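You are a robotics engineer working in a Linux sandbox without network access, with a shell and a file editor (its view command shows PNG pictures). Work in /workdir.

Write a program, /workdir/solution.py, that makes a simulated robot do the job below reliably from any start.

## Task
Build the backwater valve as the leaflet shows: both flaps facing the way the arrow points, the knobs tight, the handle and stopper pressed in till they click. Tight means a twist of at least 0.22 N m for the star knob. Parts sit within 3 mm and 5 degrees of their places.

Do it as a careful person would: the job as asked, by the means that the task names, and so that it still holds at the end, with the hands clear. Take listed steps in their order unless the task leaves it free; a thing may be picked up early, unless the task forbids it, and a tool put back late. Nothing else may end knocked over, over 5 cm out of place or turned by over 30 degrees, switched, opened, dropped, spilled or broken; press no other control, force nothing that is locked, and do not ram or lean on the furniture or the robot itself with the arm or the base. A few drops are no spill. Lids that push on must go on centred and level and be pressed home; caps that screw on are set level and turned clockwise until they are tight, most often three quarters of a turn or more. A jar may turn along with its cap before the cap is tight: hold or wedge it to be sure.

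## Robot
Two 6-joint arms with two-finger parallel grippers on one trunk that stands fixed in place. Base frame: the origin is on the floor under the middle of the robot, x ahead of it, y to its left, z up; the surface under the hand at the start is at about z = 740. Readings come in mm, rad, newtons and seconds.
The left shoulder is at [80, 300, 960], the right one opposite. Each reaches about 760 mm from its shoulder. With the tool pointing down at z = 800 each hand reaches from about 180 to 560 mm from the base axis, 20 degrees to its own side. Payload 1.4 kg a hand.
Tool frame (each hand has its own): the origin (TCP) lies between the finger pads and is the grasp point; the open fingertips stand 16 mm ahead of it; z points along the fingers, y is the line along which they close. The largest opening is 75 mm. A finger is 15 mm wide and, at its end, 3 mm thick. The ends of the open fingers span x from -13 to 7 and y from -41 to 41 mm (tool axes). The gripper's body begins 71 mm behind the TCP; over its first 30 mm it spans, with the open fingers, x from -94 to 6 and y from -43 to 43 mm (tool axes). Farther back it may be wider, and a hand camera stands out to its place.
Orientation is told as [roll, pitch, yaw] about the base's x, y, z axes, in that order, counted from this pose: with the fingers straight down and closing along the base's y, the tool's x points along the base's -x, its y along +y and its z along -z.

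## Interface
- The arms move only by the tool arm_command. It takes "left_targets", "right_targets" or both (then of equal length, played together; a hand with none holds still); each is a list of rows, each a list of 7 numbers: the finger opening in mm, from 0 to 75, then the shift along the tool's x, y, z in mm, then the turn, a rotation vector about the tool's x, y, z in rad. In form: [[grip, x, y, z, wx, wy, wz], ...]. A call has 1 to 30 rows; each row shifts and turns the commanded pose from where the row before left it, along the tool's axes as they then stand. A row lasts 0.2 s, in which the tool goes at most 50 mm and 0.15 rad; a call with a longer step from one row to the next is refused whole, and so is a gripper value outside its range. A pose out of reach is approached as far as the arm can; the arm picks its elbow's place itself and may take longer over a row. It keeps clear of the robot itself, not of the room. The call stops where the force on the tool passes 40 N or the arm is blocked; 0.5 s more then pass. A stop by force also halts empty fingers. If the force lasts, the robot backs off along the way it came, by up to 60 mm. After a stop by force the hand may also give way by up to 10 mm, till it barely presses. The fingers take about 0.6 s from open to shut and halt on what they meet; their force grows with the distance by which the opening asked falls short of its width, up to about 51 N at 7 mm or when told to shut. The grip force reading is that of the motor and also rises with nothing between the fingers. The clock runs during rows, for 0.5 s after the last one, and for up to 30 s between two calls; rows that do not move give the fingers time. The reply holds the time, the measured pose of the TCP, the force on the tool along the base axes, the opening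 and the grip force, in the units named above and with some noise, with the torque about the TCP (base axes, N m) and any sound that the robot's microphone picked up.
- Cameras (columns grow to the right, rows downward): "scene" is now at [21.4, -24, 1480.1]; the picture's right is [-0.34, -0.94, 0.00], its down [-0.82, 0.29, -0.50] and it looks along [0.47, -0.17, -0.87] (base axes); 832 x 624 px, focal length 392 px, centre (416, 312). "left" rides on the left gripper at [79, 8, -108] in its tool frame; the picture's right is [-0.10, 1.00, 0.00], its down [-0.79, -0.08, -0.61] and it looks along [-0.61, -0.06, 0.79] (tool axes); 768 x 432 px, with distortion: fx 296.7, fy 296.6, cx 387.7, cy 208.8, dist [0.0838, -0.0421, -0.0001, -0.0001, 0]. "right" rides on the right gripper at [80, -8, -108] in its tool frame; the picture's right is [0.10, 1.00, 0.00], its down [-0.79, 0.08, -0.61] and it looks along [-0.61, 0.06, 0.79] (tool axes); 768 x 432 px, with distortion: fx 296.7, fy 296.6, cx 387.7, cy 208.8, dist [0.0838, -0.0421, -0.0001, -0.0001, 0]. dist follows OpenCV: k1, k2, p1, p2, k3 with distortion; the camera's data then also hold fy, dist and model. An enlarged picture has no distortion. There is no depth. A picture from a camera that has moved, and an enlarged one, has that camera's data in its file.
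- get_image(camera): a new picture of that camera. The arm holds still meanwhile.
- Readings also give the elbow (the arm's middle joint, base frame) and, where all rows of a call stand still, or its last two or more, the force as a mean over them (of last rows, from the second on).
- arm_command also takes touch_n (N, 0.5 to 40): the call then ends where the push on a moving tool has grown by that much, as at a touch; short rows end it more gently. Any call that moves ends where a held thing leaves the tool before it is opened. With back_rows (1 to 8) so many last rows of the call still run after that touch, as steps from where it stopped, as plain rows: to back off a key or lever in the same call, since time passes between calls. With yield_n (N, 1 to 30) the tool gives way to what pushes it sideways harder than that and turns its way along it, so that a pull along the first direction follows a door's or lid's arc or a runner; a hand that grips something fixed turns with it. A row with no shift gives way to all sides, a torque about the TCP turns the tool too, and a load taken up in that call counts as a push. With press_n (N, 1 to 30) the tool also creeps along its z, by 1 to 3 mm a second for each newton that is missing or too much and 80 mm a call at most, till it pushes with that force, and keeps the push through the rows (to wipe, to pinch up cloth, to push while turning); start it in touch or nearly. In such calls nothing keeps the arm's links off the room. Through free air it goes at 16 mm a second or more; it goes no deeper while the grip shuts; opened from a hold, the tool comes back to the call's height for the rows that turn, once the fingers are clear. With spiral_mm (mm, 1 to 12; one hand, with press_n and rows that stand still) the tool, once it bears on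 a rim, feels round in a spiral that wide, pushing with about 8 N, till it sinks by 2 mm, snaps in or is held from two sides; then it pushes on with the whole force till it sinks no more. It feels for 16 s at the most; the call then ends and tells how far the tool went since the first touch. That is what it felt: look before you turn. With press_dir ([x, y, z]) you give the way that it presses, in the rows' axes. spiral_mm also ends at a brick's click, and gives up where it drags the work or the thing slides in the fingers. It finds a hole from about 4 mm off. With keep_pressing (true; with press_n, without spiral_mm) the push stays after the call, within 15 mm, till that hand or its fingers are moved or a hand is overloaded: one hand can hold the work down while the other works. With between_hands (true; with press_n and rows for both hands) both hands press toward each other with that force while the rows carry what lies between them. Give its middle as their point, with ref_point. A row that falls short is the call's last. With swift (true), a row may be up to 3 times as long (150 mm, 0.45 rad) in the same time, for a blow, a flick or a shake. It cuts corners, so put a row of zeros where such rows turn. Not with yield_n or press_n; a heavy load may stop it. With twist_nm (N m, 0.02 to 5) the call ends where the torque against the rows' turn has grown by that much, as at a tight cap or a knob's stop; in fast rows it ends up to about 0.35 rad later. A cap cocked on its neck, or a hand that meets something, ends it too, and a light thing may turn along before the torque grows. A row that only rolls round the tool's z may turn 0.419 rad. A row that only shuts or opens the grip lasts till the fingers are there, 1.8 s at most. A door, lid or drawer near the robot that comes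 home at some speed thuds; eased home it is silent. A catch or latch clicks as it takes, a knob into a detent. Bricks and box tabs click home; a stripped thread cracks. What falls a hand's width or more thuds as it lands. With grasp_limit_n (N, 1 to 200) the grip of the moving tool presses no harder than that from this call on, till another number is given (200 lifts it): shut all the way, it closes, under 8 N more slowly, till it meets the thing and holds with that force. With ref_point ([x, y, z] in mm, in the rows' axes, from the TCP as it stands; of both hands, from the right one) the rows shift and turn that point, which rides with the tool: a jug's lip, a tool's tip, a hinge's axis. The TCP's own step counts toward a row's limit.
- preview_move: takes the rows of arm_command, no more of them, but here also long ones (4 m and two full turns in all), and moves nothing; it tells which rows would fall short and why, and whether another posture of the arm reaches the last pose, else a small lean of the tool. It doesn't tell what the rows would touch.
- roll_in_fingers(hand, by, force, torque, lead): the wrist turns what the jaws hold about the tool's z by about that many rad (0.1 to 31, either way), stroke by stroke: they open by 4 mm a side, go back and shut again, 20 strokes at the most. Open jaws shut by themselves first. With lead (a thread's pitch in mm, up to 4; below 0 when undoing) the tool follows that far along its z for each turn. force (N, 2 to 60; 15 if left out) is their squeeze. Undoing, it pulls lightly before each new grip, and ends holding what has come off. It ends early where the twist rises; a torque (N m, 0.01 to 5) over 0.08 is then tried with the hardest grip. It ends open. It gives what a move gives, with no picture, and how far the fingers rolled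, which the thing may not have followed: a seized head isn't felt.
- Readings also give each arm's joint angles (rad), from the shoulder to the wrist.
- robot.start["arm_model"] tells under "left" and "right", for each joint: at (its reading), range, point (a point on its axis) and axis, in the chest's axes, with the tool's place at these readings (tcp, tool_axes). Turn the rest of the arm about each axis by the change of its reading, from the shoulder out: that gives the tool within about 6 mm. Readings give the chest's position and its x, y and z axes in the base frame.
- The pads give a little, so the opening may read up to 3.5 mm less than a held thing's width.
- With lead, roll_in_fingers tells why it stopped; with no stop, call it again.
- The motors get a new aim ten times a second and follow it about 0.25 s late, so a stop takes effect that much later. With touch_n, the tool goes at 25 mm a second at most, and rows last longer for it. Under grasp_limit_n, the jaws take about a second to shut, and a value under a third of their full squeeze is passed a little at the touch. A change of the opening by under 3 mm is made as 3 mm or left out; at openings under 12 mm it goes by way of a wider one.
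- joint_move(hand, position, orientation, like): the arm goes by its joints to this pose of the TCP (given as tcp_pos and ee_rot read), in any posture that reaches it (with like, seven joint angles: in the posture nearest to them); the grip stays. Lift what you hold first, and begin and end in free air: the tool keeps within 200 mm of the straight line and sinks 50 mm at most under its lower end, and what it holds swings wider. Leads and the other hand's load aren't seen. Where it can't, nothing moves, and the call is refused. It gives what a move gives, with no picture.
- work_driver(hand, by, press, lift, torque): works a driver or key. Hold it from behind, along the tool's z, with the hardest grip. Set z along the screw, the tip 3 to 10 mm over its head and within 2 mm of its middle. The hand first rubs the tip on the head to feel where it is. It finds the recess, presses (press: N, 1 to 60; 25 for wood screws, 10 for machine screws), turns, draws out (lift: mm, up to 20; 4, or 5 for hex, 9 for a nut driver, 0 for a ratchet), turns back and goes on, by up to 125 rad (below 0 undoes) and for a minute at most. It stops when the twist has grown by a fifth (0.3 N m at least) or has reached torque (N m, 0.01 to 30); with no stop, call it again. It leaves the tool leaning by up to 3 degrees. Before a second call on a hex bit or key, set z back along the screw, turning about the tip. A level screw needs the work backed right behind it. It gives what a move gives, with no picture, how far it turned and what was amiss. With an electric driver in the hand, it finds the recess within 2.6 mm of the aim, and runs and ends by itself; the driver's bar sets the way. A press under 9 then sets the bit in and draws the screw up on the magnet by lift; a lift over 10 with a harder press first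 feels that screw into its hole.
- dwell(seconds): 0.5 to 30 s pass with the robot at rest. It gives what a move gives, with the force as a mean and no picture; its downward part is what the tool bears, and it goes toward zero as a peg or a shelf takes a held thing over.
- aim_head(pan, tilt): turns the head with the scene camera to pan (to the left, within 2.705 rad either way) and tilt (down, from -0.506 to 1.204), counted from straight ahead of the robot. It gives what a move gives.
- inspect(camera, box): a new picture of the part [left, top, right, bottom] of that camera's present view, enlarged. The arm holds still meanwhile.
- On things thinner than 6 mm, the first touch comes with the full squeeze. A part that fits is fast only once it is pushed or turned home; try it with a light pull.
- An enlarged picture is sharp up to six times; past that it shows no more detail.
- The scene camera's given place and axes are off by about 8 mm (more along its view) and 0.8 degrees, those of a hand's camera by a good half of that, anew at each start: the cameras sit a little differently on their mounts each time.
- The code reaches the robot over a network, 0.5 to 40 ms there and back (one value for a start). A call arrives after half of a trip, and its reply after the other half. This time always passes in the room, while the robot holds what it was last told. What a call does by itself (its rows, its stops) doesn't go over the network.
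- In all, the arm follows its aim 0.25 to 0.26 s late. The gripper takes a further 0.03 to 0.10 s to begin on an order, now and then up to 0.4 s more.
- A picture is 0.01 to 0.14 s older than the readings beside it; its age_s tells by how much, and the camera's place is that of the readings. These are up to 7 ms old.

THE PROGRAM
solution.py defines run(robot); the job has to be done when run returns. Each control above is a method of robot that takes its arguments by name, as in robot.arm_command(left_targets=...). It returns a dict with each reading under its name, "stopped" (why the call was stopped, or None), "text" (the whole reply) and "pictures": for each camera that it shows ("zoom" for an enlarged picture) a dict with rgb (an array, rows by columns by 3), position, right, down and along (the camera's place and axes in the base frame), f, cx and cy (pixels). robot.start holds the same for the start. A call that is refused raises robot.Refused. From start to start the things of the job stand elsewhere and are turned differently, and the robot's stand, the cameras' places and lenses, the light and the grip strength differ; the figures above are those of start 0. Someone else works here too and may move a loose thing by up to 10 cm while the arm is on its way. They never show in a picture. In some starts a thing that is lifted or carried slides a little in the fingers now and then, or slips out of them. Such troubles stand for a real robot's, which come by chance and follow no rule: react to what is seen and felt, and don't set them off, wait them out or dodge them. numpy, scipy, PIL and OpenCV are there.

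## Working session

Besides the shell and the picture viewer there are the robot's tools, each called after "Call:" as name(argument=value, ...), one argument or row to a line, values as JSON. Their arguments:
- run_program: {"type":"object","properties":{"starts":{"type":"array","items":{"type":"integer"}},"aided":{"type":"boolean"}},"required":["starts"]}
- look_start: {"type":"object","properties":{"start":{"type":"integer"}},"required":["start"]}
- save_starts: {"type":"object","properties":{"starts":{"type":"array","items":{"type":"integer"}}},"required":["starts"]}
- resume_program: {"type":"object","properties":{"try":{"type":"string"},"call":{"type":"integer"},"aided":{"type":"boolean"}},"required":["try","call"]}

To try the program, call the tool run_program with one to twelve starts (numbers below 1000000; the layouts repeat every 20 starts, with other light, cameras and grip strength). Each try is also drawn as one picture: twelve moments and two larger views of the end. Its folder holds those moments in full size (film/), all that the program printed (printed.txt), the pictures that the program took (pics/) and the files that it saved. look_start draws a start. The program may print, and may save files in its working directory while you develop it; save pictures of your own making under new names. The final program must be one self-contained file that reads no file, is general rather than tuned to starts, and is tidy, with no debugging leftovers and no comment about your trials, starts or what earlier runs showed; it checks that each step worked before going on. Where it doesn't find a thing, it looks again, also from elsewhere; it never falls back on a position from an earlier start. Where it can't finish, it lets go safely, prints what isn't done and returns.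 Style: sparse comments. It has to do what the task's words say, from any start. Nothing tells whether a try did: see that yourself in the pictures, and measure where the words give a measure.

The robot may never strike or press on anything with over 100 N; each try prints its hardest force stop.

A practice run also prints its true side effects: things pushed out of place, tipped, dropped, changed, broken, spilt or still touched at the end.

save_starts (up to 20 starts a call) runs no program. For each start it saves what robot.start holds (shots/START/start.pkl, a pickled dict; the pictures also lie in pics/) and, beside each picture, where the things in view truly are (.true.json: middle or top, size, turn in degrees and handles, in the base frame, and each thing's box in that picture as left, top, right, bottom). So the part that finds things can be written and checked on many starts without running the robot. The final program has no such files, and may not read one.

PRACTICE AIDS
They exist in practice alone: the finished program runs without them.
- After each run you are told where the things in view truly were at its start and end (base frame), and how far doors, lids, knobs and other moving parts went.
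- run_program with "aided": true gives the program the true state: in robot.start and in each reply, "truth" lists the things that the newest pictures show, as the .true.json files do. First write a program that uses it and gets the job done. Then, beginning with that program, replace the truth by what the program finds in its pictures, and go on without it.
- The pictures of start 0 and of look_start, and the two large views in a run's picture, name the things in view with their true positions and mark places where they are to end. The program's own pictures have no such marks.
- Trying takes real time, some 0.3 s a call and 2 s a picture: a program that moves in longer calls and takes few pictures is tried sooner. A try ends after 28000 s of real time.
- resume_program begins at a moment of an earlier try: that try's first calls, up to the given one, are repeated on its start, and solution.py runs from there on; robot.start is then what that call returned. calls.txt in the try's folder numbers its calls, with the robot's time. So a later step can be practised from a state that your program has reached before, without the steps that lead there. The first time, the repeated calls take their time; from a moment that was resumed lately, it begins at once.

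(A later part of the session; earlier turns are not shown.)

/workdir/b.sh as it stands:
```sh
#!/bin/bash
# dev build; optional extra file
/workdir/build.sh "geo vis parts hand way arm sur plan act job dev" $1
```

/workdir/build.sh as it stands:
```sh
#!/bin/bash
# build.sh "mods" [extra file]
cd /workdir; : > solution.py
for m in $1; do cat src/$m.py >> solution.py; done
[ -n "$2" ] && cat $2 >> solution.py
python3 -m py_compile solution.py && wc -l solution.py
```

```bash
cd /workdir && cat src/job.py
```

```text
# ---------------------------------------------------------------- the job

HOLES = np.array([(x, y, 0) for x, y in STUDS])
SHAFT, GATE_FOOT = np.array([(0, 0, 0), (0, 0, 12.0)]), np.array([(0, -62, 0), (0, 62, 0), (0, 0, 40.0)])
LID_LEVEL, KNOB_LEVEL, THREAD_START, PITCH = 3.0, 11.0, 18.0, 1.25
SQUARE = rad(3.3)
SNUG, TIGHT = 0.25, 0.36
STROKES = ((0.0, FIFTH), (0.7, FIFTH / 2))
# How a part may lie off its seat: along x, y and z (mm), and about them (rad).
GATE_PLAY, COVER_PLAY = vec(0.7, 0.7, 6, 0.02, 0.02, 0.01), vec(1.5, 1.5, 6, 0.02, 0.02, 0.01)
HANDLE_PLAY, ROUND_PLAY = vec(1.5, 1.5, 6, 0.007, 0.007, 0.05), vec(1.5, 1.5, 6, 0.007, 0.007, 0.3)
SLIDES_AT = rad(15)
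PUSHES = (4, 10, 16, 22, 28, 34, 42)


def strokes(P, turn):
    return [P @ pose(R=rz(-a)) for a in np.linspace(0, turn, 9)]


def leaned(T, by, axis):
    """A tool pose on a knob with its foot at axis, leaning so much more."""
    return turned(T, rot(-by * T[:3, 1]), axis + 19 * UP)


class Job(Hands):
    def __init__(self, robot):
        super().__init__(robot)
        self.done, self.clicked = [], set()

    def at(self, x, y, z, turn=0.0):
        return self.body.T @ pose((x, y, z), rz(turn))

    def loose(self):
        return [name for name in SORTS if name in self.things and name not in self.done and not self.holder(self.things[name])]

    def near(self, thing, seat, high, wide=3.5):
        """Whether a thing that no hand holds is at its seat, or up to so far over it."""
        off = thing.T[:3, 3] - seat[:3, 3]
        return not self.holder(thing) and math.hypot(*off[:2]) < wide and -4 < off[2] < high and tilt_of(thing.T) < 0.15

    def valve_views(self, points):
        """Close views of these points on the valve: from the head, then from the hands."""
        yield self.head.look(points, 25)
        for arm in sorted(self.arms, key=lambda arm: math.dist(arm.kin.base, points[0])):
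            for q in [] if arm.held else self.near_views(arm, points.mean(0), 200, 0.6, self.obstacles(arm), 55, 2)[:1]:
                arm.travel(q, 50)
                view = arm.look(np.r_[points, self.at(0, 0, 0)[None, :3, 3]], 70)
                self.set_by_valve(arm, view, points.mean(0))
                arm.retire()
                yield view

    def examine(self, name, seat, play):
        """Looks for a part on or near its seat, and tells whether it sits right."""
        sort, is_round = SORTS[name], play is ROUND_PLAY
        corners, thing = np.concatenate(sort.shape.corners), self.things.pop(name, None) or Thing(name, sort.shape, seat)
        for view in (view.without(name) for view in self.valve_views(apply(seat, corners))):
            fit = find_edges(sort.shape, seat, [view], play, keep=5, spacing=3)
            if fit.support > 0.5 and coloured(sort, fit.T, view, 0.4):
                thing.T, self.things[name] = fit.T, thing
                right = pose(seat[:3, 3], rz(yaw_of(fit.T if is_round else seat)))
                off = thing.corners() - apply(right, corners)
                level = -5 < off[:, 2].min() and off[:, 2].max() < 2.6
                if level and np.linalg.norm(off[:, :2], axis=1).max() < 3 and gap(fit.T, right)[1] < SQUARE:
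                    if not is_round:
                        thing.T = fit_edges(sort.shape, fit.T, [view], play * (1, 1, 0.02, 0.05, 0.05, 1), 3, prior=right, spacing=3).T
                    return True
        return False

    def locate(self, name, seat=None, play=None):
        """Brings what is known of the bench up to date, and returns the part."""
        self.park()
        self.forget_views()
        if name not in self.things and seat is not None:
            self.examine(name, seat, play)
        self.scan(self.head, [other for other in self.loose() if self.things[other].T[2, 3] < TABLE + 80])
        self.search(NEEDED)
        if name not in self.things:
            raise Trouble(f"the {name} was not found")
        return self.things[name]

    def check(self, name, seat, play):
        if not self.examine(name, seat, play):
            raise Trouble(f"the {name} does not sit in its place")

    def model_valve(self):
        self.valve = Shape()
        for thing in map(self.things.get, self.built):
            self.valve.add(thing.shape, inv(self.body.T) @ thing.T)

    # ---- parts that no hand can get at

    def within_reach(self, thing, shift=0.0, most=3.5):
        """Whether the thing, shifted so, can be taken when the lid is on."""
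        trial = Thing(thing.name, thing.shape, shifted(thing.T, shift))
        planner = Planner(self, trial, [])
        planner.obstacles = self.obstacles(without=[thing]) + [(LID, self.at(0, 0, LID_LEVEL))]
        return planner.first_cost() < most

    def free_along(self, points, way, obstacles, room):
        moved = np.concatenate([points + share * way for share in np.linspace(0, 1, int(np.linalg.norm(way) / 15) + 2)])
        return all(shape.clearance(apply(inv(T), moved), within=room + 1) > room for shape, T in obstacles)

    def pushes(self, thing):
        """Straight shifts over the free bench towards where the thing can well be taken, each with how far off it still ends."""
        obstacles, points, found = self.obstacles(without=[thing]), thing.corners(), []
        grid = vec(*itertools.product(range(-260, 261, 20), range(-260, 261, 20), [0]))
        grid = grid[(np.linalg.norm(grid, axis=1) < 262) & (self.margin(thing.middle() + grid) > 80)]
        good = [shift for shift in grid if self.free_along(points + shift, 0 * shift, obstacles, 10) and self.within_reach(thing, shift, 1.0)]

        def off(shift):
            """A way back towards the robot counts threefold, as it is the hard one."""
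            ways = np.array(good) - shift
            return np.sort(np.linalg.norm(ways, axis=1) - 2 * np.minimum(ways @ unit(thing.middle() * (1, 1, 0)), 0))[:7].mean()

        for way in (rz(a)[:, 0] for a in angles(0, 350, 10) if good):
            free = [far for far in range(40, 261, 20) if self.free_along(points, (far + 10) * way, obstacles, 12)]
            best = min(free, key=lambda far: off(far * way), default=0)
            found += [(off(far * way), far * way) for far in (best, 0.6 * best) if off(far * way) < off(0 * way) - 20]
        return sorted(found, key=lambda push: push[0])[:14]

    def sweeps(self, thing, gasket):
        """Goals that take the gasket, upright, down behind the thing, along and up again; past the fifth, poses only ask for room."""
        obstacles, foot = self.obstacles(without=[thing, gasket]), thing.middle() * (1, 1, 0) + (TABLE + 6) * UP
        for (off, push), slant in itertools.product(self.pushes(thing), angles(-35, 35, 5)):
            drift = slant - np.clip(slant, -SLIDES_AT, SLIDES_AT)
            way, facing, lift = rz(-drift) @ unit(push), rz(math.atan2(push[1], push[0]) + slant - drift), 50 * UP
            end = way * (55 + (push @ facing[:, 0] - 20) / math.cos(slant))
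            for rise, aside in itertools.product(angles(60, 110, 10), range(-70, 71, 10)):
                edge = pose(foot - 55 * way, facing @ ry(-rise)) @ pose((110, aside, 0))
                points, back = apply(edge, GASKET.cloud), end - 20 * way
                wide = max(abs(apply(inv(edge), P)[1]) for P in (foot - 25 * way, foot + push - end))
                legs = [(points, end, obstacles), (points, lift, obstacles + [(thing.shape, thing.T)]), (points + back, lift, obstacles)]
                if wide < 68 and all(self.free_along(*leg, 7) for leg in legs):
                    for P in (edge @ pose(R=rx(flip)) @ pose(-1.5 * UP) for flip in (0, math.pi)):
                        shifts = [lift, 0, end, back, back + lift, *(np.linspace(0 * end, end, 9) - 5 * UP)]
                        yield off / 15 + (slant / rad(25)) ** 2 + (wide / 70) ** 2, [shifted(P, shift) for shift in shifts]

    def fetch(self, name):
        """Pushes a part to where a hand can take it, with the gasket, which has the length for that."""
        thing, gasket = self.things[name], self.locate("gasket")
        goals = list(self.sweeps(thing, gasket))
        if not goals:
            raise Trouble(f"no way found to get at the {name}")
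        arm, poses = self.bring(gasket, goals)
        self.other(arm).retire()
        arm.travel(poses[0] @ inv(arm.grasp))
        view = arm.look()
        self.regard(arm, view)
        self.set_by_valve(arm, view, apply(arm.place(), TIPS))
        self.things.pop(name, None)
        for P in poses[:5]:
            if arm.glide(P @ inv(arm.grasp), 35):
                raise Trouble(f"the {arm.name} arm was stopped behind the {name}")
        self.regard(arm)
        self.locate(name)

    def fetch_all(self):
        for _ in range(5):
            far = [name for name in self.loose() if name in (*KNOBS, "handle", "stopper") and not self.within_reach(self.things[name])]
            try:
                for name in far:
                    self.fetch(name)
            except Trouble as why:
                print(why)
                self.recover()
                self.locate("gasket")

    # ---- parts that are set in

    def set_in(self, name, seat, goals, lead, short, play):
        thing = self.locate(name, seat, play)
        if not self.near(thing, seat, 2.5):
            arm, poses = self.put(thing, goals, lead, short)
            seat = shifted(poses[-1], (seat[2, 3] - poses[-1][2, 3]) * UP)
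            self.unhand(arm)
            self.leave(arm)
        self.check(name, seat, play)

    def fit_gate(self, name, x):
        goals = [((end - FLOOR) / 40, [self.at(x, 0, z) for z in (22, 8, end)]) for end in np.arange(FLOOR, -85, 10.5)]
        self.set_in(name, self.at(x, 0, FLOOR), goals, GATE_FOOT, 25, GATE_PLAY)

    def fit_cover(self, name, level, release, turns):
        if name == "gasket":
            self.fetch_all()
        goals = [(0, [self.at(0, 0, z, a) for z in (42, STUD_TOP + 5, release)]) for a in turns]
        self.set_in(name, self.at(0, 0, level), goals, HOLES, 4, COVER_PLAY)
        self.built.append(name)
        self.model_valve()

    # ---- knobs

    def hold_in_place(self, thing, goals):
        """Grips a part on the valve so that the hand can take it through a goal's poses; returns the arm and those."""
        for _ in range(3):
            (_, arm, grip), (_, poses) = Planner(self, thing, goals).solve(direct=True)
            if self.grab(thing, arm, grip):
                return arm, poses
        raise Trouble(f"no hold on the {thing.name}")

    def start_thread(self, arm, first, axis):
        """Turns the held knob a little under a light push, and pulls lightly to feel that the thread has it; returns the turn."""
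        arm.send([arm.aim_for(turned(first, rz(-a), axis), -RUB * UP, axis) for a in np.linspace(0, 0.4, 6)], twist_nm=SNUG)
        turn = -rotvec(arm.place() @ inv(first))[2]
        T = turned(first, rz(-turn), axis)
        for by in (9, 15):
            arm.glide(shifted(T, by * UP), 30)
            if (arm.place() - T)[2, 3] < 0.62 * by:
                arm.glide(T, 30)
                arm.held = None
                return turn
        raise Trouble(f"the {arm.held.name} has not caught the thread")

    def fit_strokes(self, arm, T, axis, stroke):
        """How far behind this pose the strokes best begin, and with what change of lean, for reach and for room."""
        obstacles, opening = self.obstacles(arm), arm.hold.width + kind_of(KNOB).spare

        def cost(back, lean):
            margin = min(arm.joints_for(turned(leaned(T, lean, axis), rz(back - a), axis))[1] for a in (0, stroke))
            poses = [turned(leaned(T, lean + 0.035, axis), rz(back - a), axis) for a in np.linspace(0, stroke, 9)]
            room = min(arm.room_at(P, obstacles, opening) for P in poses)
            return max(0.25 - margin, 0) + 0.03 * np.clip(4 - room, 0, 10) + 0.1 * abs(back) + 0.2 * abs(lean)

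        return min(itertools.product(np.arange(-0.3, min(stroke - 0.42, 0.4), 0.06), (0, -0.05, -0.1, -0.15)), key=lambda x: cost(*x))

    def screw(self, arm, stud, height, stroke):
        """Turns the held knob down stroke by stroke until it is tight, and opens the hand."""
        knob, width, across = arm.held, arm.hold.width, inv(arm.grasp)[:3, 1]
        T = self.at(*stud, height, yaw_of(inv(self.body.T) @ knob.T)) @ inv(arm.grasp)
        askew = (math.atan2(across[1], across[0]) + 0.1) % (FIFTH / 2) - 0.1
        axis, sunk, firm = self.at(*stud, height)[:3, 3], 0.0, 0
        back, lean = self.fit_strokes(arm, shifted(T, (KNOB_LEVEL - height) * UP), self.at(*stud, KNOB_LEVEL)[:3, 3], stroke)
        first, done = turned(T, rz(back), axis), back + self.start_thread(arm, T, axis)

        def arc(start, end, step):
            T = shifted(first, -min(sunk, height - KNOB_LEVEL) * UP)
            return [turned(T, rz(-a), axis) for a in np.linspace(start, end, int(abs(end - start) / step) + 2)[1:]]

        for _ in range(round(20 * math.pi / stroke)):
            aims = [arm.aim_for(T) for T in arc(done, stroke, 0.05 if firm else 0.14)]
            stop = arm.send(aims + aims[-1:], twist_nm=TIGHT if firm else SNUG)
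            reached = -rotvec(arm.place() @ inv(first))[2]
            sunk += PITCH * (reached - done) / (2 * math.pi)
            knob.T = self.at(*stud, max(height - sunk, KNOB_LEVEL), yaw_of(inv(self.body.T) @ arm.place() @ arm.grasp))
            if stop and "torque" not in stop:
                raise Trouble(f"the {arm.name} arm was stopped at the {knob.name}: {stop}")
            arm.fingers(width + kind_of(KNOB).spare)
            if stop and firm:
                if arm.send([arm.aim_for(T) for T in arc(reached, min(reached + 0.2, stroke + 0.08), 0.05)], twist_nm=TIGHT):
                    raise Trouble(f"the {arm.name} hand itself is blocked at the {knob.name}")
                return
            done, firm = (reached, 2) if stop else (askew, max(firm - 1, 0))
            if not stop:
                first = leaned(first, lean, axis)
                poses = arc(stroke, done, 0.14)
                arm.send([arm.aim_for(T) for T in poses + poses[-1:]])
                arm.settle(poses[-1], 2.0, tries=1)
                arm.grasp, askew, lean = inv(poses[-1]) @ knob.T, 0.0, 0.0
            arm.fingers(0)
            if abs(arm.opening - width) > 4:
                del self.things[knob.name]
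                raise Trouble(f"the {knob.name} is no longer on its stud")
        raise Trouble(f"the {knob.name} does not get tight")

    def fit_knob(self, name, stud):
        seat = self.at(*stud, KNOB_LEVEL)
        knob = self.locate(name, shifted(seat, 4 * UP), ROUND_PLAY)
        if self.near(knob, seat, 9, 6):
            arm, poses = self.hold_in_place(knob, [(cost, strokes(knob.T, stroke)) for cost, stroke in STROKES])
            height = min(knob.T[2, 3] - FLANGE, THREAD_START)
        else:
            goals = [(cost, [self.at(*stud, z, a) for z in (40, STUD_TOP + 4, THREAD_START)] + strokes(self.at(*stud, KNOB_LEVEL, a), stroke))
                     for a in angles(0, 348, 12) for cost, stroke in STROKES]
            (arm, poses), height = self.put(knob, goals, SHAFT, 6), THREAD_START
            self.work_in(arm, poses[2], RUB)
        self.screw(arm, stud, height, gap(poses[-9], poses[-1])[1])
        self.leave(arm)
        self.check(name, pose(seat[:3, 3], knob.T[:3, :3]), ROUND_PLAY)

    # ---- parts that click in

    def heard_click(self):
        return any(sound in self.heard for sound in ("click", "snap"))

    def pressing_pose(self, thing, top):
        """An arm and a pose for pressing on a point with shut fingers, with little load on the soft wrist."""
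        options, obstacles = [], self.obstacles(without=[thing])
        for arm, yaw, lean in itertools.product(self.arms, angles(0, 345, 15), angles(-5, 55, 5)):
            R = tool_axes(yaw, lean)
            tip = min((vec(x, 0, 15.5) for x in (-4, 4)), key=lambda tip: R[2] @ tip)
            T = pose(top - R @ tip, R)
            (q, margin), above = arm.joints_for(T), arm.joints_for(shifted(T, 45 * UP))[1]
            if min(margin, above) > 0.08:
                options.append((np.linalg.norm(arm.kin.levers(q, tip)[3:, 2]) / 60 + strain(margin), arm, T))
        for _, arm, T in sorted(options, key=lambda option: option[0]):
            if arm.room_at(shifted(T, -3 * UP), obstacles, 0) > 5:
                return arm, T
        raise Trouble(f"no way found to press on the {thing.name}")

    def press(self, thing, seat):
        """Pushes the part down with shut fingers, harder each time, until it clicks."""
        top = apply(seat, thing.shape.bounds[1] * UP)
        arm, T = self.pressing_pose(thing, top)
        high = max((thing.T - seat)[2, 3], 5) + 6
        self.other(arm).retire()
        arm.fingers(0)
        arm.travel(shifted(T, max(high + 12, 45) * UP))
        self.set_by_valve(arm, arm.look(thing.corners(), 90), top)
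        arm.glide(shifted(T, high * UP), 40)
        arm.settle(shifted(T, high * UP), 1.0)
        arm.glide(T, 20, touch_n=12)
        for force in PUSHES:
            aim = arm.aim_for(T, -force * UP, top)
            if self.heard_click() or arm.send([blend(arm.aim, aim, share) for share in (0.25, 0.5, 0.75, 1, 1)]):
                break
        arm.glide(T, 60)
        arm.glide(shifted(T, 45 * UP), 60)
        arm.retire()

    def fit_plug(self, name, x, depth, turns, play):
        boss = self.things["lid"].T @ pose((x, 0, BOSS_TOP))
        seat = shifted(boss, -depth * UP)
        thing, self.heard = self.locate(name, seat, play), ""
        if not self.near(thing, seat, depth - 3, 6):
            self.clicked.discard(name)
            goals = [(0, [boss @ pose((0, 0, z), rz(a)) for z in (20, 4, 2 - depth)]) for a in turns]
            arm, _ = self.put(thing, goals, SHAFT, 0.4 * depth)
            self.unhand(arm)
            self.draw_back(arm)
        elif play is HANDLE_PLAY and abs(wrap(yaw_of(thing.T) - yaw_of(seat), math.pi)) > 0.7 * SQUARE:
            right = turned(thing.T, rz(wrap(yaw_of(seat) - yaw_of(thing.T), math.pi)), thing.T[:3, 3])
            arm, _ = self.hold_in_place(thing, [(0, [thing.T, right])])
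            self.regard(arm)
            arm.glide(turned(arm.place(), rz(yaw_of(right) - yaw_of(thing.T)), thing.T[:3, 3]), 30)
            self.unhand(arm)
            self.draw_back(arm)
        if not self.heard_click() and not (name in self.clicked and self.near(thing, seat, 2.5, 6)):
            self.press(thing, seat)
        if self.heard_click():
            self.clicked.add(name)
        self.park()
        self.check(name, seat, play)
        if name not in self.clicked:
            raise Trouble(f"the {name} did not click")

    # ---- the whole

    def steps(self):
        yield from ((name, self.fit_gate, x) for name, x in zip(GATES, SLOTS))
        yield "gasket", self.fit_cover, 0.0, 8.5, (0, math.pi)
        yield "lid", self.fit_cover, LID_LEVEL, LID_LEVEL, (0,)
        yield from ((name, self.fit_knob, stud) for name, stud in zip(KNOBS, STUDS))
        yield "handle", self.fit_plug, LOCK, 31.0, (0, math.pi), HANDLE_PLAY
        yield "stopper", self.fit_plug, TEST, 11.5, angles(0, 345, 15), ROUND_PLAY

    def recover(self):
        for arm in sorted(self.arms, key=lambda arm: bool(arm.held)) * 2:
            with contextlib.suppress(Trouble):
                self.clear_off(arm)

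    def persist(self, step, *arguments, tries=9):
        for left in reversed(range(tries)):
            try:
                return step(*arguments)
            except Trouble as why:
                if not left:
                    raise
                print(f"{why}; trying again")
                self.recover()

    def number_knobs(self):
        """The knob farthest behind the body goes on first, while no other is in the arm's way."""
        for name, knob in zip(KNOBS, sorted(map(self.things.get, KNOBS), key=lambda knob: -(inv(self.body.T) @ knob.T)[1, 3])):
            knob.name, self.things[name] = name, knob

    def build(self):
        self.persist(self.survey, tries=2)
        self.number_knobs()
        for name, step, *arguments in self.steps():
            self.before = self.head.look()
            self.persist(step, name, *arguments)
            self.done.append(name)

    def give_up(self):
        """Puts back what a hand holds, or failing that sets it down, and parks the arms."""
        self.recover()
        for thing in [arm.held for arm in self.arms if arm.held]:
            with contextlib.suppress(Trouble):
                self.lay(self.bring(thing, [(0, [shifted(thing.home, kind_of(thing.shape).lift * UP), thing.home])])[0], thing.home)
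        for arm in self.arms:
            if arm.held:
                with contextlib.suppress(Trouble):
                    self.set_down(arm)
        self.recover()


def run(robot):
    job = Job(robot)
    try:
        job.build()
        print("The valve is built.")
    except Trouble as why:
        print(f"Stopped: {why}. Not done: {', '.join(name for name, *_ in job.steps() if name not in job.done)}.")
        job.give_up()
```

```bash
cd /workdir && cat src/dev.py
```

```text
# ================================================================ DEV ONLY
import pickle, os, sys, time, traceback, resource
np.set_printoptions(precision=2, suppress=True, linewidth=220)
DEV = dict(calls=0, depth=0, t0=time.time(), cpu=time.process_time(), sim=0, cell=None, truth={}, text='', file=None, pics=0)
def log(*a):
    if DEV['file'] is None: DEV['file'] = open('log.txt', 'a')
    print(f"{DEV['calls']:4d} {DEV['sim']:5.0f}s", '  ' * DEV['depth'] + ' '.join(str(x) for x in a), file=DEV['file'], flush=True)
def fmt(x): return np.r_[x[:3], np.degrees(x[3:])]
def name_of(o): return next((n for n, v in globals().items() if v is o), 'shape')
def local(T):
    c = DEV['cell']
    return T if c is None or c.body is None else inv(c.body.T) @ T
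def brief(o):
    if isinstance(o, (Thing, Camera)): return o.name
    if isinstance(o, np.ndarray) and o.shape == (4, 4):
        T = local(o); return f"<{T[0,3]:.1f},{T[1,3]:.1f},{T[2,3]:.1f} y{deg(yaw_of(T)):.0f} t{deg(tilt_of(T)):.0f}>"
    if isinstance(o, np.ndarray): return str(o.round(2)) if o.size < 8 else '[..]'
    if type(o).__name__ == 'Grip': return f"w{o.width:.0f}({np.round(apply(o.T,(0,0,14))).astype(int).tolist()} {deg(math.acos(max(-1, min(1, -o.T[2,2])))):.0f})".replace(', ', ',')
    if type(o).__name__ == 'Sort': return name_of(o.shape)
    if isinstance(o, Fit): return f"fit{o.support:.2f}/{o.count}"
    if isinstance(o, (float, np.floating)): return f'{o:.2f}'
    if isinstance(o, (list, tuple)): return '(' + ' '.join(map(brief, o[:8])) + ')'
    if isinstance(o, (str, int, bool, np.bool_, np.integer)) or o is None: return str(o)[:90]
    return '.'
def overlay(name, view, items, sp=4):
    im = view.rgb.copy()
    for k, (s, T) in enumerate(items):
        if s.lines:
            for u, v in view.edges_of(s, T, sp)[1]: im[int(round(v)), int(round(u))] = [(0, 255, 0), (0, 255, 255), (255, 0, 255)][k % 3]
    cv2.imwrite(f"{name}.jpg", im[..., ::-1], [cv2.IMWRITE_JPEG_QUALITY, 90])
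class Pk(pickle.Pickler):
    def persistent_id(s, o):
        if o is s.robot: return 'robot'
        if isinstance(o, (Shape, type)) or type(o).__name__ == 'Sort':
            for n, v in globals().items():
                if v is o: return n
class Un(pickle.Unpickler):
    def persistent_load(s, n): return s.robot if n == 'robot' else globals()[n]
def dump(path, o):
    with open(path, 'wb') as f:
        p = Pk(f); p.robot = DEV['cell'].robot; p.dump(o)
def checkpoint(tag):
    keep, DEV['cell'].before = DEV['cell'].before, None; dump(f"state_{DEV['calls']}.pkl", DEV['cell']); DEV['cell'].before = keep; log(f"=== CHECKPOINT {tag} real {time.time() - DEV['t0']:.0f}s cpu {time.process_time() - DEV['cpu']:.0f}s pics {DEV['pics']} rss {resource.getrusage(resource.RUSAGE_SELF).ru_maxrss // 1024} MB")
def restore(robot, path):
    u = Un(open(path, 'rb')); u.robot = robot; DEV['cell'] = u.load(); DEV['calls'] = int(path.split('_')[-1][:-4])
    return DEV['cell']
def noted(path):
    u = Un(open(path, 'rb')); u.robot = None; d = u.load(); v = d['view']; rgb = cv2.imdecode(v.rgb, 1)
    d['view'] = View(dict(rgb=rgb, f=v.f, cx=v.c[0] + .5, cy=v.c[1] + .5), v.T); d['view'].blocks = v.blocks; d['view'].free = d['view'].free & (rgb.max(2) > 0)
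    return d
def note(tag, view, shape, fit, **kw):
    overlay(f"o{DEV['calls']:04d}_{tag}", view, [(shape, fit.T)])
    v = copy.copy(view); v.tone = v.free = None; v.maps = {}; v.rgb = cv2.imencode('.png', view.rgb)[1]
    dump(f"n{DEV['calls']:04d}_{tag}.pkl", dict(view=v, shape=shape, fit=fit, **kw))
def traced(cls, name, after=None, quiet=False):
    if cls is None or not hasattr(cls, name): return
    inner = getattr(cls, name)
    def outer(self, *a, **kw):
        head = f"{getattr(self, 'name', '')[:1].upper()} {name} {' '.join(map(brief, a))} {' '.join(k + '=' + brief(v) for k, v in kw.items())}".strip()
        if not quiet: log(head)
        DEV['depth'] += 1; t = time.process_time()
        try: r = inner(self, *a, **kw)
        except Trouble as e:
            log('TROUBLE in', name, ':', e); raise
        finally: DEV['depth'] -= 1
        t = time.process_time() - t
        if quiet or r is not None or after: log(head if quiet else '`' + name, '->', brief(r), after(self, r, *a) if after else '', f'cpu {t:.1f}' if t > 1.5 else '')
        return r
    setattr(cls, name, outer)
def status(arm, *_):
    return f"| at {apply(local(arm.place()), (0, 0, 0)).round(1)} lag {(arm.read[:3, 3] - arm.aim[:3, 3]).round(1)} open {arm.opening} F {arm.force.round(0)} Tq {arm.torque}"
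_call = Cell.call
def dev_call(self, tool, **kw):
    DEV['calls'] += 1; DEV['cell'] = self; DEV['pics'] += tool in ('inspect', 'get_image')
    robot = self.robot
    class Spy:
        Refused = robot.Refused
        def __getattr__(s, n):
            def f(**k):
                r = getattr(robot, n)(**k); DEV['sim'] = r.get('time_s', DEV['sim']); DEV['text'] = r['text']
                t = r.get('truth') or []
                if t: DEV['truth'] = t.get('things', []) if isinstance(t, dict) else t
                if r.get('stopped'): log('   STOPPED', r['stopped'][:200])
                for line in r['text'].split('\n'):
                    if any(w in line.lower() for w in ('heard', 'out of reach', 'fell short', 'left the')): log('   TEXT', line[:200])
                return r
            return f
    self.robot = Spy()
    try: return _call(self, tool, **kw)
    finally: self.robot = robot
Cell.call = dev_call
_find_edges = find_edges
def find_edges(shape, T, views, loose, centre=None, *a, **kw):
    fit = _find_edges(shape, T, views, loose, centre, *a, **kw)
    tag = sys._getframe(1).f_code.co_name
    if DEV['cell'] is not None and tag not in ('tumble', '<listcomp>') or DEV['cell'] is not None and sys._getframe(2).f_code.co_name != 'tumble' and tag != 'tumble':
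        log(f"~ {tag} {name_of(shape)} sup {fit.support:.2f} n {fit.count} moved", fmt(twist_between(T, fit.T, fit.centre)).round(1))
        note(tag + '_' + name_of(shape), views[0], shape, fit, prior=T, loose=loose)
    return fit
_round = right_way_round
def right_way_round(sort, fit, view):
    f = _round(sort, fit, view)
    log(f"~ way {name_of(sort.shape)} sup {f.support:.2f} n {f.count} share", np.round(view.share(sort.shape, f.T, view.colour(sort.colour)), 2), brief(f.T))
    note('way_' + name_of(sort.shape), view, sort.shape, f)
    return f
def true_check(c):
    for t in c.things.values():
        if t.name in SORTS: log('  thing', t.name, brief(t.T), t.middle().round(1), f'yaw {deg(yaw_of(t.T)):.1f}', getattr(t, 'tone', ''))
    log('  body', c.body.T[:3, 3].round(1), f'{deg(yaw_of(c.body.T)):.2f}')
for n in ('travel', 'glide', 'settle', 'fingers'): traced(Arm, n, status, True)
for n in ('guesses',): traced(Bench, n, None, True)
for n in ('confirm', 'rummage', 'scan', 'uncover', 'peer', 'search', 'stow', 'find_body', 'review'): traced(Bench, n)
traced(Bench, 'calibrate', lambda c, r, arm: f"errors {np.degrees(arm.errors[:6]).round(1)} {arm.errors[18:21].round(1)} n {len(arm.sightings)}")
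traced(Bench, 'survey', lambda c, r: (true_check(c), checkpoint('survey')) and '')
for n in ('grab', 'take', 'lay', 'hand_over', 'line_up', 'put', 'leave', 'clear_off', 'post_watcher', 'locate', 'examine', 'screw', 'press', 'work_in', 'lower', 'start_thread', 'set_down', 'hold_in_place', 'recover', 'give_up', 'fetch', 'look_on_lid', 'fit_strokes', 'check_swing'): traced(globals().get('Job'), n)
traced(globals().get('Job'), 'spot', None, True)
def true_at(c, thing):
    """Truth against the believed middle, corrected by the survey's offset (aided runs only)."""
    key = {'steel gate': 'steel flap', 'black gate': 'black flap', 'lid': 'valve lid', 'gasket': 'lid gasket', 'stopper': 'stopper', 'handle': 'handle'}.get(thing.name, 'star knob')
    ts = [t for t in DEV['truth'] if key in t['name']]
    if not ts: return ''
    t = min(ts, key=lambda t: math.dist(t['centre'], thing.middle()))
    return f"true {t['centre']} y{t['yaw']} t{t.get('tilt')}"
traced(globals().get('Job'), 'gauge', lambda c, r, arm, lead, w: f"{brief(arm.held.T)} lead {apply(local(arm.held.T), lead).round(1).tolist()} {true_at(c, arm.held)}")
traced(globals().get('Job'), 'clasp', lambda c, r, arm, *a: status(arm), True)
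if 'Job' in globals():
    _solve = Planner.solve
    def solve(self, **kw):
        t = time.process_time()
        try: plan = _solve(self, **kw)
        except Trouble:
            log('NO PLAN', self.thing.name, brief(self.thing.T), 'pick', np.isfinite(self.rest[0]).sum(), 'put', np.isfinite(self.put.min(0)).sum()); raise
        log(f'PLAN {self.thing.name} {self.total:.1f} cpu {time.process_time() - t:.1f}:', ' '.join(brief(s) if s[0] != 'put' else 'put ' + brief(s[1][2 % len(s[1])]) for s in plan)); return plan
    Planner.solve = solve
    _persist = Job.persist
    def persist(self, step, *a, **kw):
        if a: log('=== STEP', a[0])
        r = _persist(self, step, *a, **kw)
        if a:
            self.done.append(a[0]); checkpoint(a[0] + ' done'); self.done.pop()
        return r
    Job.persist = persist
    _send = Arm.send
    def send(self, aims, **kw):
        r = _send(self, aims, **kw)
        if 'twist_nm' in kw or sys._getframe(1).f_code.co_name in ('press', 'work_in'): log('send', {k: v for k, v in kw.items() if k != 'press_dir'}, status(self))
        return r
    Arm.send = send
    _run = run
    def run(robot):
        try: _run(robot)
        except Exception: log(traceback.format_exc()); print(traceback.format_exc()[-600:]); checkpoint('crash')
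        print('calls', DEV['calls'], 'pics', DEV['pics'], 'real', round(time.time() - DEV['t0']), 'rss', resource.getrusage(resource.RUSAGE_SELF).ru_maxrss // 1024)
    def resume(robot, path, skip=()):
        global Job
        job = restore(robot, path); job.clicked = set(job.clicked); [setattr(t, 'missed', []) for t in job.things.values()]; [setattr(a, 'askew', False) for a in job.arms]; job.done += list(skip)
        try:
            for name, step, *arguments in job.steps():
                if name not in job.done:
                    job.before = job.head.look(); job.persist(step, name, *arguments); job.done.append(name)
            print('built')
        except Trouble as why: print('Stopped', why); job.give_up()
        except Exception: log(traceback.format_exc()); print(traceback.format_exc()[-600:]); checkpoint('crash')
def pack(view):
    v = copy.copy(view); v.tone = v.free = None; v.maps = {}; v.rgb = cv2.imencode('.png', view.rgb)[1]; return v
def unpack(v):
    rgb = cv2.imdecode(v.rgb, 1); w = View(dict(rgb=rgb, f=v.f, cx=v.c[0] + .5, cy=v.c[1] + .5), v.T); w.blocks = v.blocks; w.free = w.free & (rgb.max(2) > 0); return w
```

```bash
cd /workdir && ./b.sh && tail -5 solution.py && ls runs | tail -8 && df -h . | tail -1
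```

```text
2953 solution.py
        except Exception: log(traceback.format_exc()); print(traceback.format_exc()[-600:]); checkpoint('crash')
def pack(view):
    v = copy.copy(view); v.tone = v.free = None; v.maps = {}; v.rgb = cv2.imencode('.png', view.rgb)[1]; return v
def unpack(v):
    rgb = cv2.imdecode(v.rgb, 1); w = View(dict(rgb=rgb, f=v.f, cx=v.c[0] + .5, cy=v.c[1] + .5), v.T); w.blocks = v.blocks; w.free = w.free & (rgb.max(2) > 0); return w
030_start19
030_start5
031_start11
031_start13
031_start16
031_start17
031_start19
031_start5
/dev/vda        252G   38G   45G  46% /
```

Call:
run_program(
  starts=[45,48,51,53,56,57],
)

```text
start 45: the program ran to its end; ended at 2570 s after 1304 calls; force stops 0; side effects: none; picture: runs/032_start45/film.png
truly, at the start (base frame, mm): steel flap gate middle [705.0, 171.0, 815.0], turned 176.0 degrees; black flap gate middle [775.0, 165.0, 815.0], turned 176.0 degrees; lid gasket middle [472.0, 269.0, 757.0], turned -125.0 degrees; backwater valve lid middle [589.0, -345.0, 758.0], turned -85.0 degrees; star knob middle [438.0, 7.0, 753.0], turned 137.0 degrees; star knob middle [363.0, 49.0, 753.0], turned 168.0 degrees; star knob middle [384.0, -67.0, 753.0], turned -121.0 degrees; star knob middle [395.0, -482.0, 753.0], turned 6.0 degrees; locking handle middle [355.0, -208.0, 752.0], turned 153.0 degrees; test stopper middle [446.0, -192.0, 756.0], turned -176.0 degrees; lever block middle [415.0, -290.0, 757.0], turned -90.0 degrees; gasket rest middle [472.0, 269.0, 748.0], turned -125.0 degrees; gate rack middle [745.0, 168.0, 762.0], turned -4.0 degrees
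truly, at the end (base frame, mm): steel flap gate middle [570.0, 3.0, 823.0], turned -90.0 degrees; black flap gate middle [570.0, -68.0, 823.0], turned -90.0 degrees; lid gasket middle [570.0, -41.0, 891.0], turned -90.0 degrees; backwater valve lid middle [571.0, -41.0, 911.0], turned -90.0 degrees; star knob middle [646.0, 56.0, 914.0], turned -150.0 degrees; star knob middle [492.0, -138.0, 914.0], turned -117.0 degrees; star knob middle [492.0, 56.0, 914.0], turned -127.0 degrees; star knob middle [648.0, -138.0, 914.0], turned -44.0 degrees; locking handle middle [571.0, -99.0, 912.0], turned 92.0 degrees; test stopper middle [571.0, 23.0, 917.0], turned -148.0 degrees
the steel gate slipped out of the fingers; trying again
no good hold on the gasket; trying again
the knob 2 slipped out of the fingers; trying again
the knob 4 slipped out of the fingers; trying again
The valve is built.
calls 1304 pics 267 real 2525 rss 584

start 48: the program ran to its end; ended at 1654 s after 697 calls; force stops 0; side effects: none; picture: runs/032_start48/film.png
truly, at the start (base frame, mm): steel flap gate middle [643.0, 226.0, 815.0], turned -176.0 degrees; black flap gate middle [713.0, 231.0, 815.0], turned -176.0 degrees; lid gasket middle [411.0, 234.0, 757.0], turned -87.0 degrees; backwater valve lid middle [577.0, -368.0, 758.0], turned -83.0 degrees; star knob middle [550.0, 185.0, 753.0], turned -64.0 degrees; star knob middle [381.0, -381.0, 753.0], turned -15.0 degrees; star knob middle [379.0, -2.0, 753.0], turned 59.0 degrees; locking handle middle [359.0, -112.0, 752.0], turned 144.0 degrees; test stopper middle [455.0, -180.0, 756.0], turned 74.0 degrees; lever block middle [415.0, -290.0, 757.0], turned -90.0 degrees; gasket rest middle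 [411.0, 234.0, 748.0], turned -87.0 degrees; gate rack middle [683.0, 229.0, 762.0], turned 4.0 degrees
truly, at the end (base frame, mm): steel flap gate middle [570.0, 2.0, 823.0], turned -90.0 degrees; black flap gate middle [570.0, -68.0, 823.0], turned -90.0 degrees; lid gasket middle [569.0, -40.0, 891.0], turned 90.0 degrees; backwater valve lid middle [570.0, -40.0, 911.0], turned -90.0 degrees; star knob middle [522.0, 134.0, 755.0], turned -142.0 degrees; star knob middle [646.0, 58.0, 914.0], turned 112.0 degrees; star knob middle [381.0, -381.0, 753.0], turned -15.0 degrees; star knob middle [379.0, -2.0, 753.0], turned 59.0 degrees; locking handle middle [359.0, -112.0, 752.0], turned 144.0 degrees; test stopper middle [455.0, -180.0, 756.0], turned 74.0 degrees
the steel gate slipped out of the fingers; trying again
no way found to get at the knob 2
no way found to get at the knob 2
no way found to get at the knob 2
no way found to get at the knob 2
no way found to get at the knob 2
the left hand met something; trying again
the left hand met something; trying again
no way found to bring the knob 2 to its place; trying again
no way found to bring the knob 2 to its place; trying again
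no way found to bring the knob 2 to its place; trying again
no way found to bring the knob 2 to its place; trying again
no way found to bring the knob 2 to its place; trying again
no way found to bring the knob 2 to its place; trying again
Stopped: no way found to bring the knob 2 to its place. Not done: knob 2, knob 3, knob 4, handle, stopper.
calls 697 pics 174 real 2184 rss 543

start 51: the program ran to its end; ended at 2134 s after 1154 calls; force stops 0; side effects: none; picture: runs/032_start51/film.png
truly, at the start (base frame, mm): steel flap gate middle [691.0, 302.0, 815.0], turned -160.0 degrees; black flap gate middle [757.0, 326.0, 815.0], turned -160.0 degrees; lid gasket middle [449.0, 373.0, 757.0], turned -76.0 degrees; backwater valve lid middle [611.0, -295.0, 758.0], turned -91.0 degrees; star knob middle [397.0, 171.0, 753.0], turned 180.0 degrees; star knob middle [434.0, -338.0, 753.0], turned -110.0 degrees; star knob middle [440.0, -61.0, 753.0], turned -75.0 degrees; star knob middle [411.0, 81.0, 753.0], turned -2.0 degrees; locking handle middle [349.0, -91.0, 752.0], turned -30.0 degrees; test stopper middle [442.0, -453.0, 756.0], turned -21.0 degrees; lever block middle [415.0, -240.0, 757.0], turned -90.0 degrees; gasket rest middle [449.0, 373.0, 748.0], turned -76.0 degrees; gate rack middle [728.0, 316.0, 762.0], turned 20.0 degrees
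truly, at the end (base frame, mm): steel flap gate middle [569.0, 52.0, 823.0], turned -90.0 degrees; lid gasket middle [570.0, 10.0, 891.0], turned -90.0 degrees; backwater valve lid middle [570.0, 9.0, 911.0], turned -90.0 degrees; star knob middle [492.0, -88.0, 914.0], turned -126.0 degrees; star knob middle [648.0, -88.0, 914.0], turned -52.0 degrees; star knob middle [648.0, 106.0, 914.0], turned -38.0 degrees; star knob middle [494.0, 108.0, 914.0], turned 40.0 degrees; locking handle middle [570.0, -49.0, 912.0], turned 92.0 degrees; test stopper middle [570.0, 73.0, 917.0], turned 83.0 degrees
The valve is built.
calls 1154 pics 194 real 2028 rss 313

start 53: the program ran to its end; ended at 2296 s after 1138 calls; force stops 0; side effects: none; picture: runs/032_start53/film.png
truly, at the start (base frame, mm): steel flap gate middle [223.0, 718.0, 815.0], turned -123.0 degrees; black flap gate middle [261.0, 777.0, 815.0], turned -123.0 degrees; lid gasket middle [61.0, 534.0, 757.0], turned -39.0 degrees; backwater valve lid middle [593.0, 235.0, 758.0], turned -46.0 degrees; star knob middle [228.0, 392.0, 753.0], turned -59.0 degrees; star knob middle [319.0, 292.0, 753.0], turned 9.0 degrees; star knob middle [334.0, 152.0, 753.0], turned -44.0 degrees; locking handle middle [675.0, 64.0, 752.0], turned 42.0 degrees; test stopper middle [474.0, 64.0, 756.0], turned -63.0 degrees; lever block middle [428.0, 159.0, 757.0], turned -45.0 degrees; backwater valve leaflet middle [760.0, 456.0, 873.0], turned -62.0 degrees
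truly, at the end (base frame, mm): lid gasket middle [360.0, 446.0, 891.0], turned 135.0 degrees; backwater valve lid middle [360.0, 446.0, 911.0], turned -45.0 degrees; star knob middle [485.0, 431.0, 914.0], turned -28.0 degrees; star knob middle [238.0, 461.0, 914.0], turned 70.0 degrees; star knob middle [345.0, 568.0, 914.0], turned -145.0 degrees; star knob middle [376.0, 322.0, 914.0], turned -10.0 degrees; locking handle middle [401.0, 405.0, 912.0], turned 138.0 degrees; test stopper middle [315.0, 491.0, 917.0], turned 27.0 degrees; gasket rest middle [60.0, 533.0, 748.0], turned -39.0 degrees; gate rack middle [245.0, 751.0, 762.0], turned 57.0 degrees
not found: handle; trying again
the knob 3 is not where it should be; trying again
The valve is built.
calls 1138 pics 235 real 2309 rss 305

start 56: the program ran to its end; ended at 2100 s after 1088 calls; force stops 1, the hardest at 40 N; side effects: none; picture: runs/032_start56/film.png
truly, at the start (base frame, mm): steel flap gate middle [674.0, 309.0, 815.0], turned 160.0 degrees; black flap gate middle [740.0, 285.0, 815.0], turned 160.0 degrees; lid gasket middle [479.0, 338.0, 757.0], turned -68.0 degrees; backwater valve lid middle [574.0, -423.0, 758.0], turned 179.0 degrees; star knob middle [356.0, 9.0, 753.0], turned -99.0 degrees; star knob middle [436.0, 16.0, 753.0], turned 96.0 degrees; star knob middle [418.0, 111.0, 753.0], turned 52.0 degrees; star knob middle [339.0, -232.0, 753.0], turned 71.0 degrees; locking handle middle [418.0, -165.0, 752.0], turned 83.0 degrees; test stopper middle [495.0, -276.0, 756.0], turned -61.0 degrees; lever block middle [415.0, -240.0, 757.0], turned -90.0 degrees; gasket rest middle [479.0, 338.0, 748.0], turned -68.0 degrees; gate rack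 middle [712.0, 295.0, 762.0], turned -20.0 degrees
truly, at the end (base frame, mm): steel flap gate middle [571.0, 53.0, 823.0], turned -90.0 degrees; black flap gate middle [570.0, -18.0, 823.0], turned -90.0 degrees; lid gasket middle [570.0, 11.0, 891.0], turned -90.0 degrees; backwater valve lid middle [570.0, 10.0, 911.0], turned -90.0 degrees; star knob middle [494.0, 107.0, 914.0], turned 3.0 degrees; star knob middle [646.0, 107.0, 914.0], turned 165.0 degrees; star knob middle [647.0, -86.0, 914.0], turned 100.0 degrees; star knob middle [492.0, -88.0, 914.0], turned -152.0 degrees; locking handle middle [569.0, -48.0, 912.0], turned 88.0 degrees; test stopper middle [570.0, 74.0, 917.0], turned 13.0 degrees
the gasket slipped out of the fingers; trying again
The valve is built.
calls 1088 pics 207 real 1994 rss 306

start 57: the program ran to its end; ended at 2242 s after 1252 calls; force stops 0; side effects: none; picture: runs/032_start57/film.png
truly, at the start (base frame, mm): steel flap gate middle [612.0, 216.0, 815.0], turned 177.0 degrees; black flap gate middle [682.0, 213.0, 815.0], turned 177.0 degrees; lid gasket middle [424.0, 290.0, 757.0], turned -96.0 degrees; backwater valve lid middle [604.0, -325.0, 758.0], turned -83.0 degrees; star knob middle [422.0, 112.0, 753.0], turned 124.0 degrees; star knob middle [375.0, -68.0, 753.0], turned -79.0 degrees; star knob middle [328.0, -209.0, 753.0], turned 175.0 degrees; star knob middle [400.0, 22.0, 753.0], turned -96.0 degrees; locking handle middle [434.0, -401.0, 752.0], turned 77.0 degrees; test stopper middle [447.0, -489.0, 756.0], turned 97.0 degrees; lever block middle [415.0, -290.0, 757.0], turned -90.0 degrees; gasket rest middle [424.0, 290.0, 748.0], turned -96.0 degrees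; gate rack middle [652.0, 214.0, 762.0], turned -3.0 degrees
truly, at the end (base frame, mm): steel flap gate middle [571.0, 2.0, 823.0], turned -90.0 degrees; black flap gate middle [569.0, -68.0, 823.0], turned -90.0 degrees; lid gasket middle [570.0, -41.0, 891.0], turned -90.0 degrees; backwater valve lid middle [571.0, -41.0, 911.0], turned -90.0 degrees; star knob middle [646.0, 58.0, 914.0], turned 159.0 degrees; star knob middle [494.0, 56.0, 914.0], turned -22.0 degrees; star knob middle [494.0, -138.0, 914.0], turned -57.0 degrees; star knob middle [648.0, -137.0, 914.0], turned -13.0 degrees; locking handle middle [570.0, -99.0, 912.0], turned 90.0 degrees; test stopper middle [571.0, 23.0, 917.0], turned -143.0 degrees
the right hand itself is blocked at the knob 2; trying again
the handle slipped out of the fingers; trying again
the stopper is not where it should be; trying again
The valve is built.
calls 1252 pics 217 real 2132 rss 308
```

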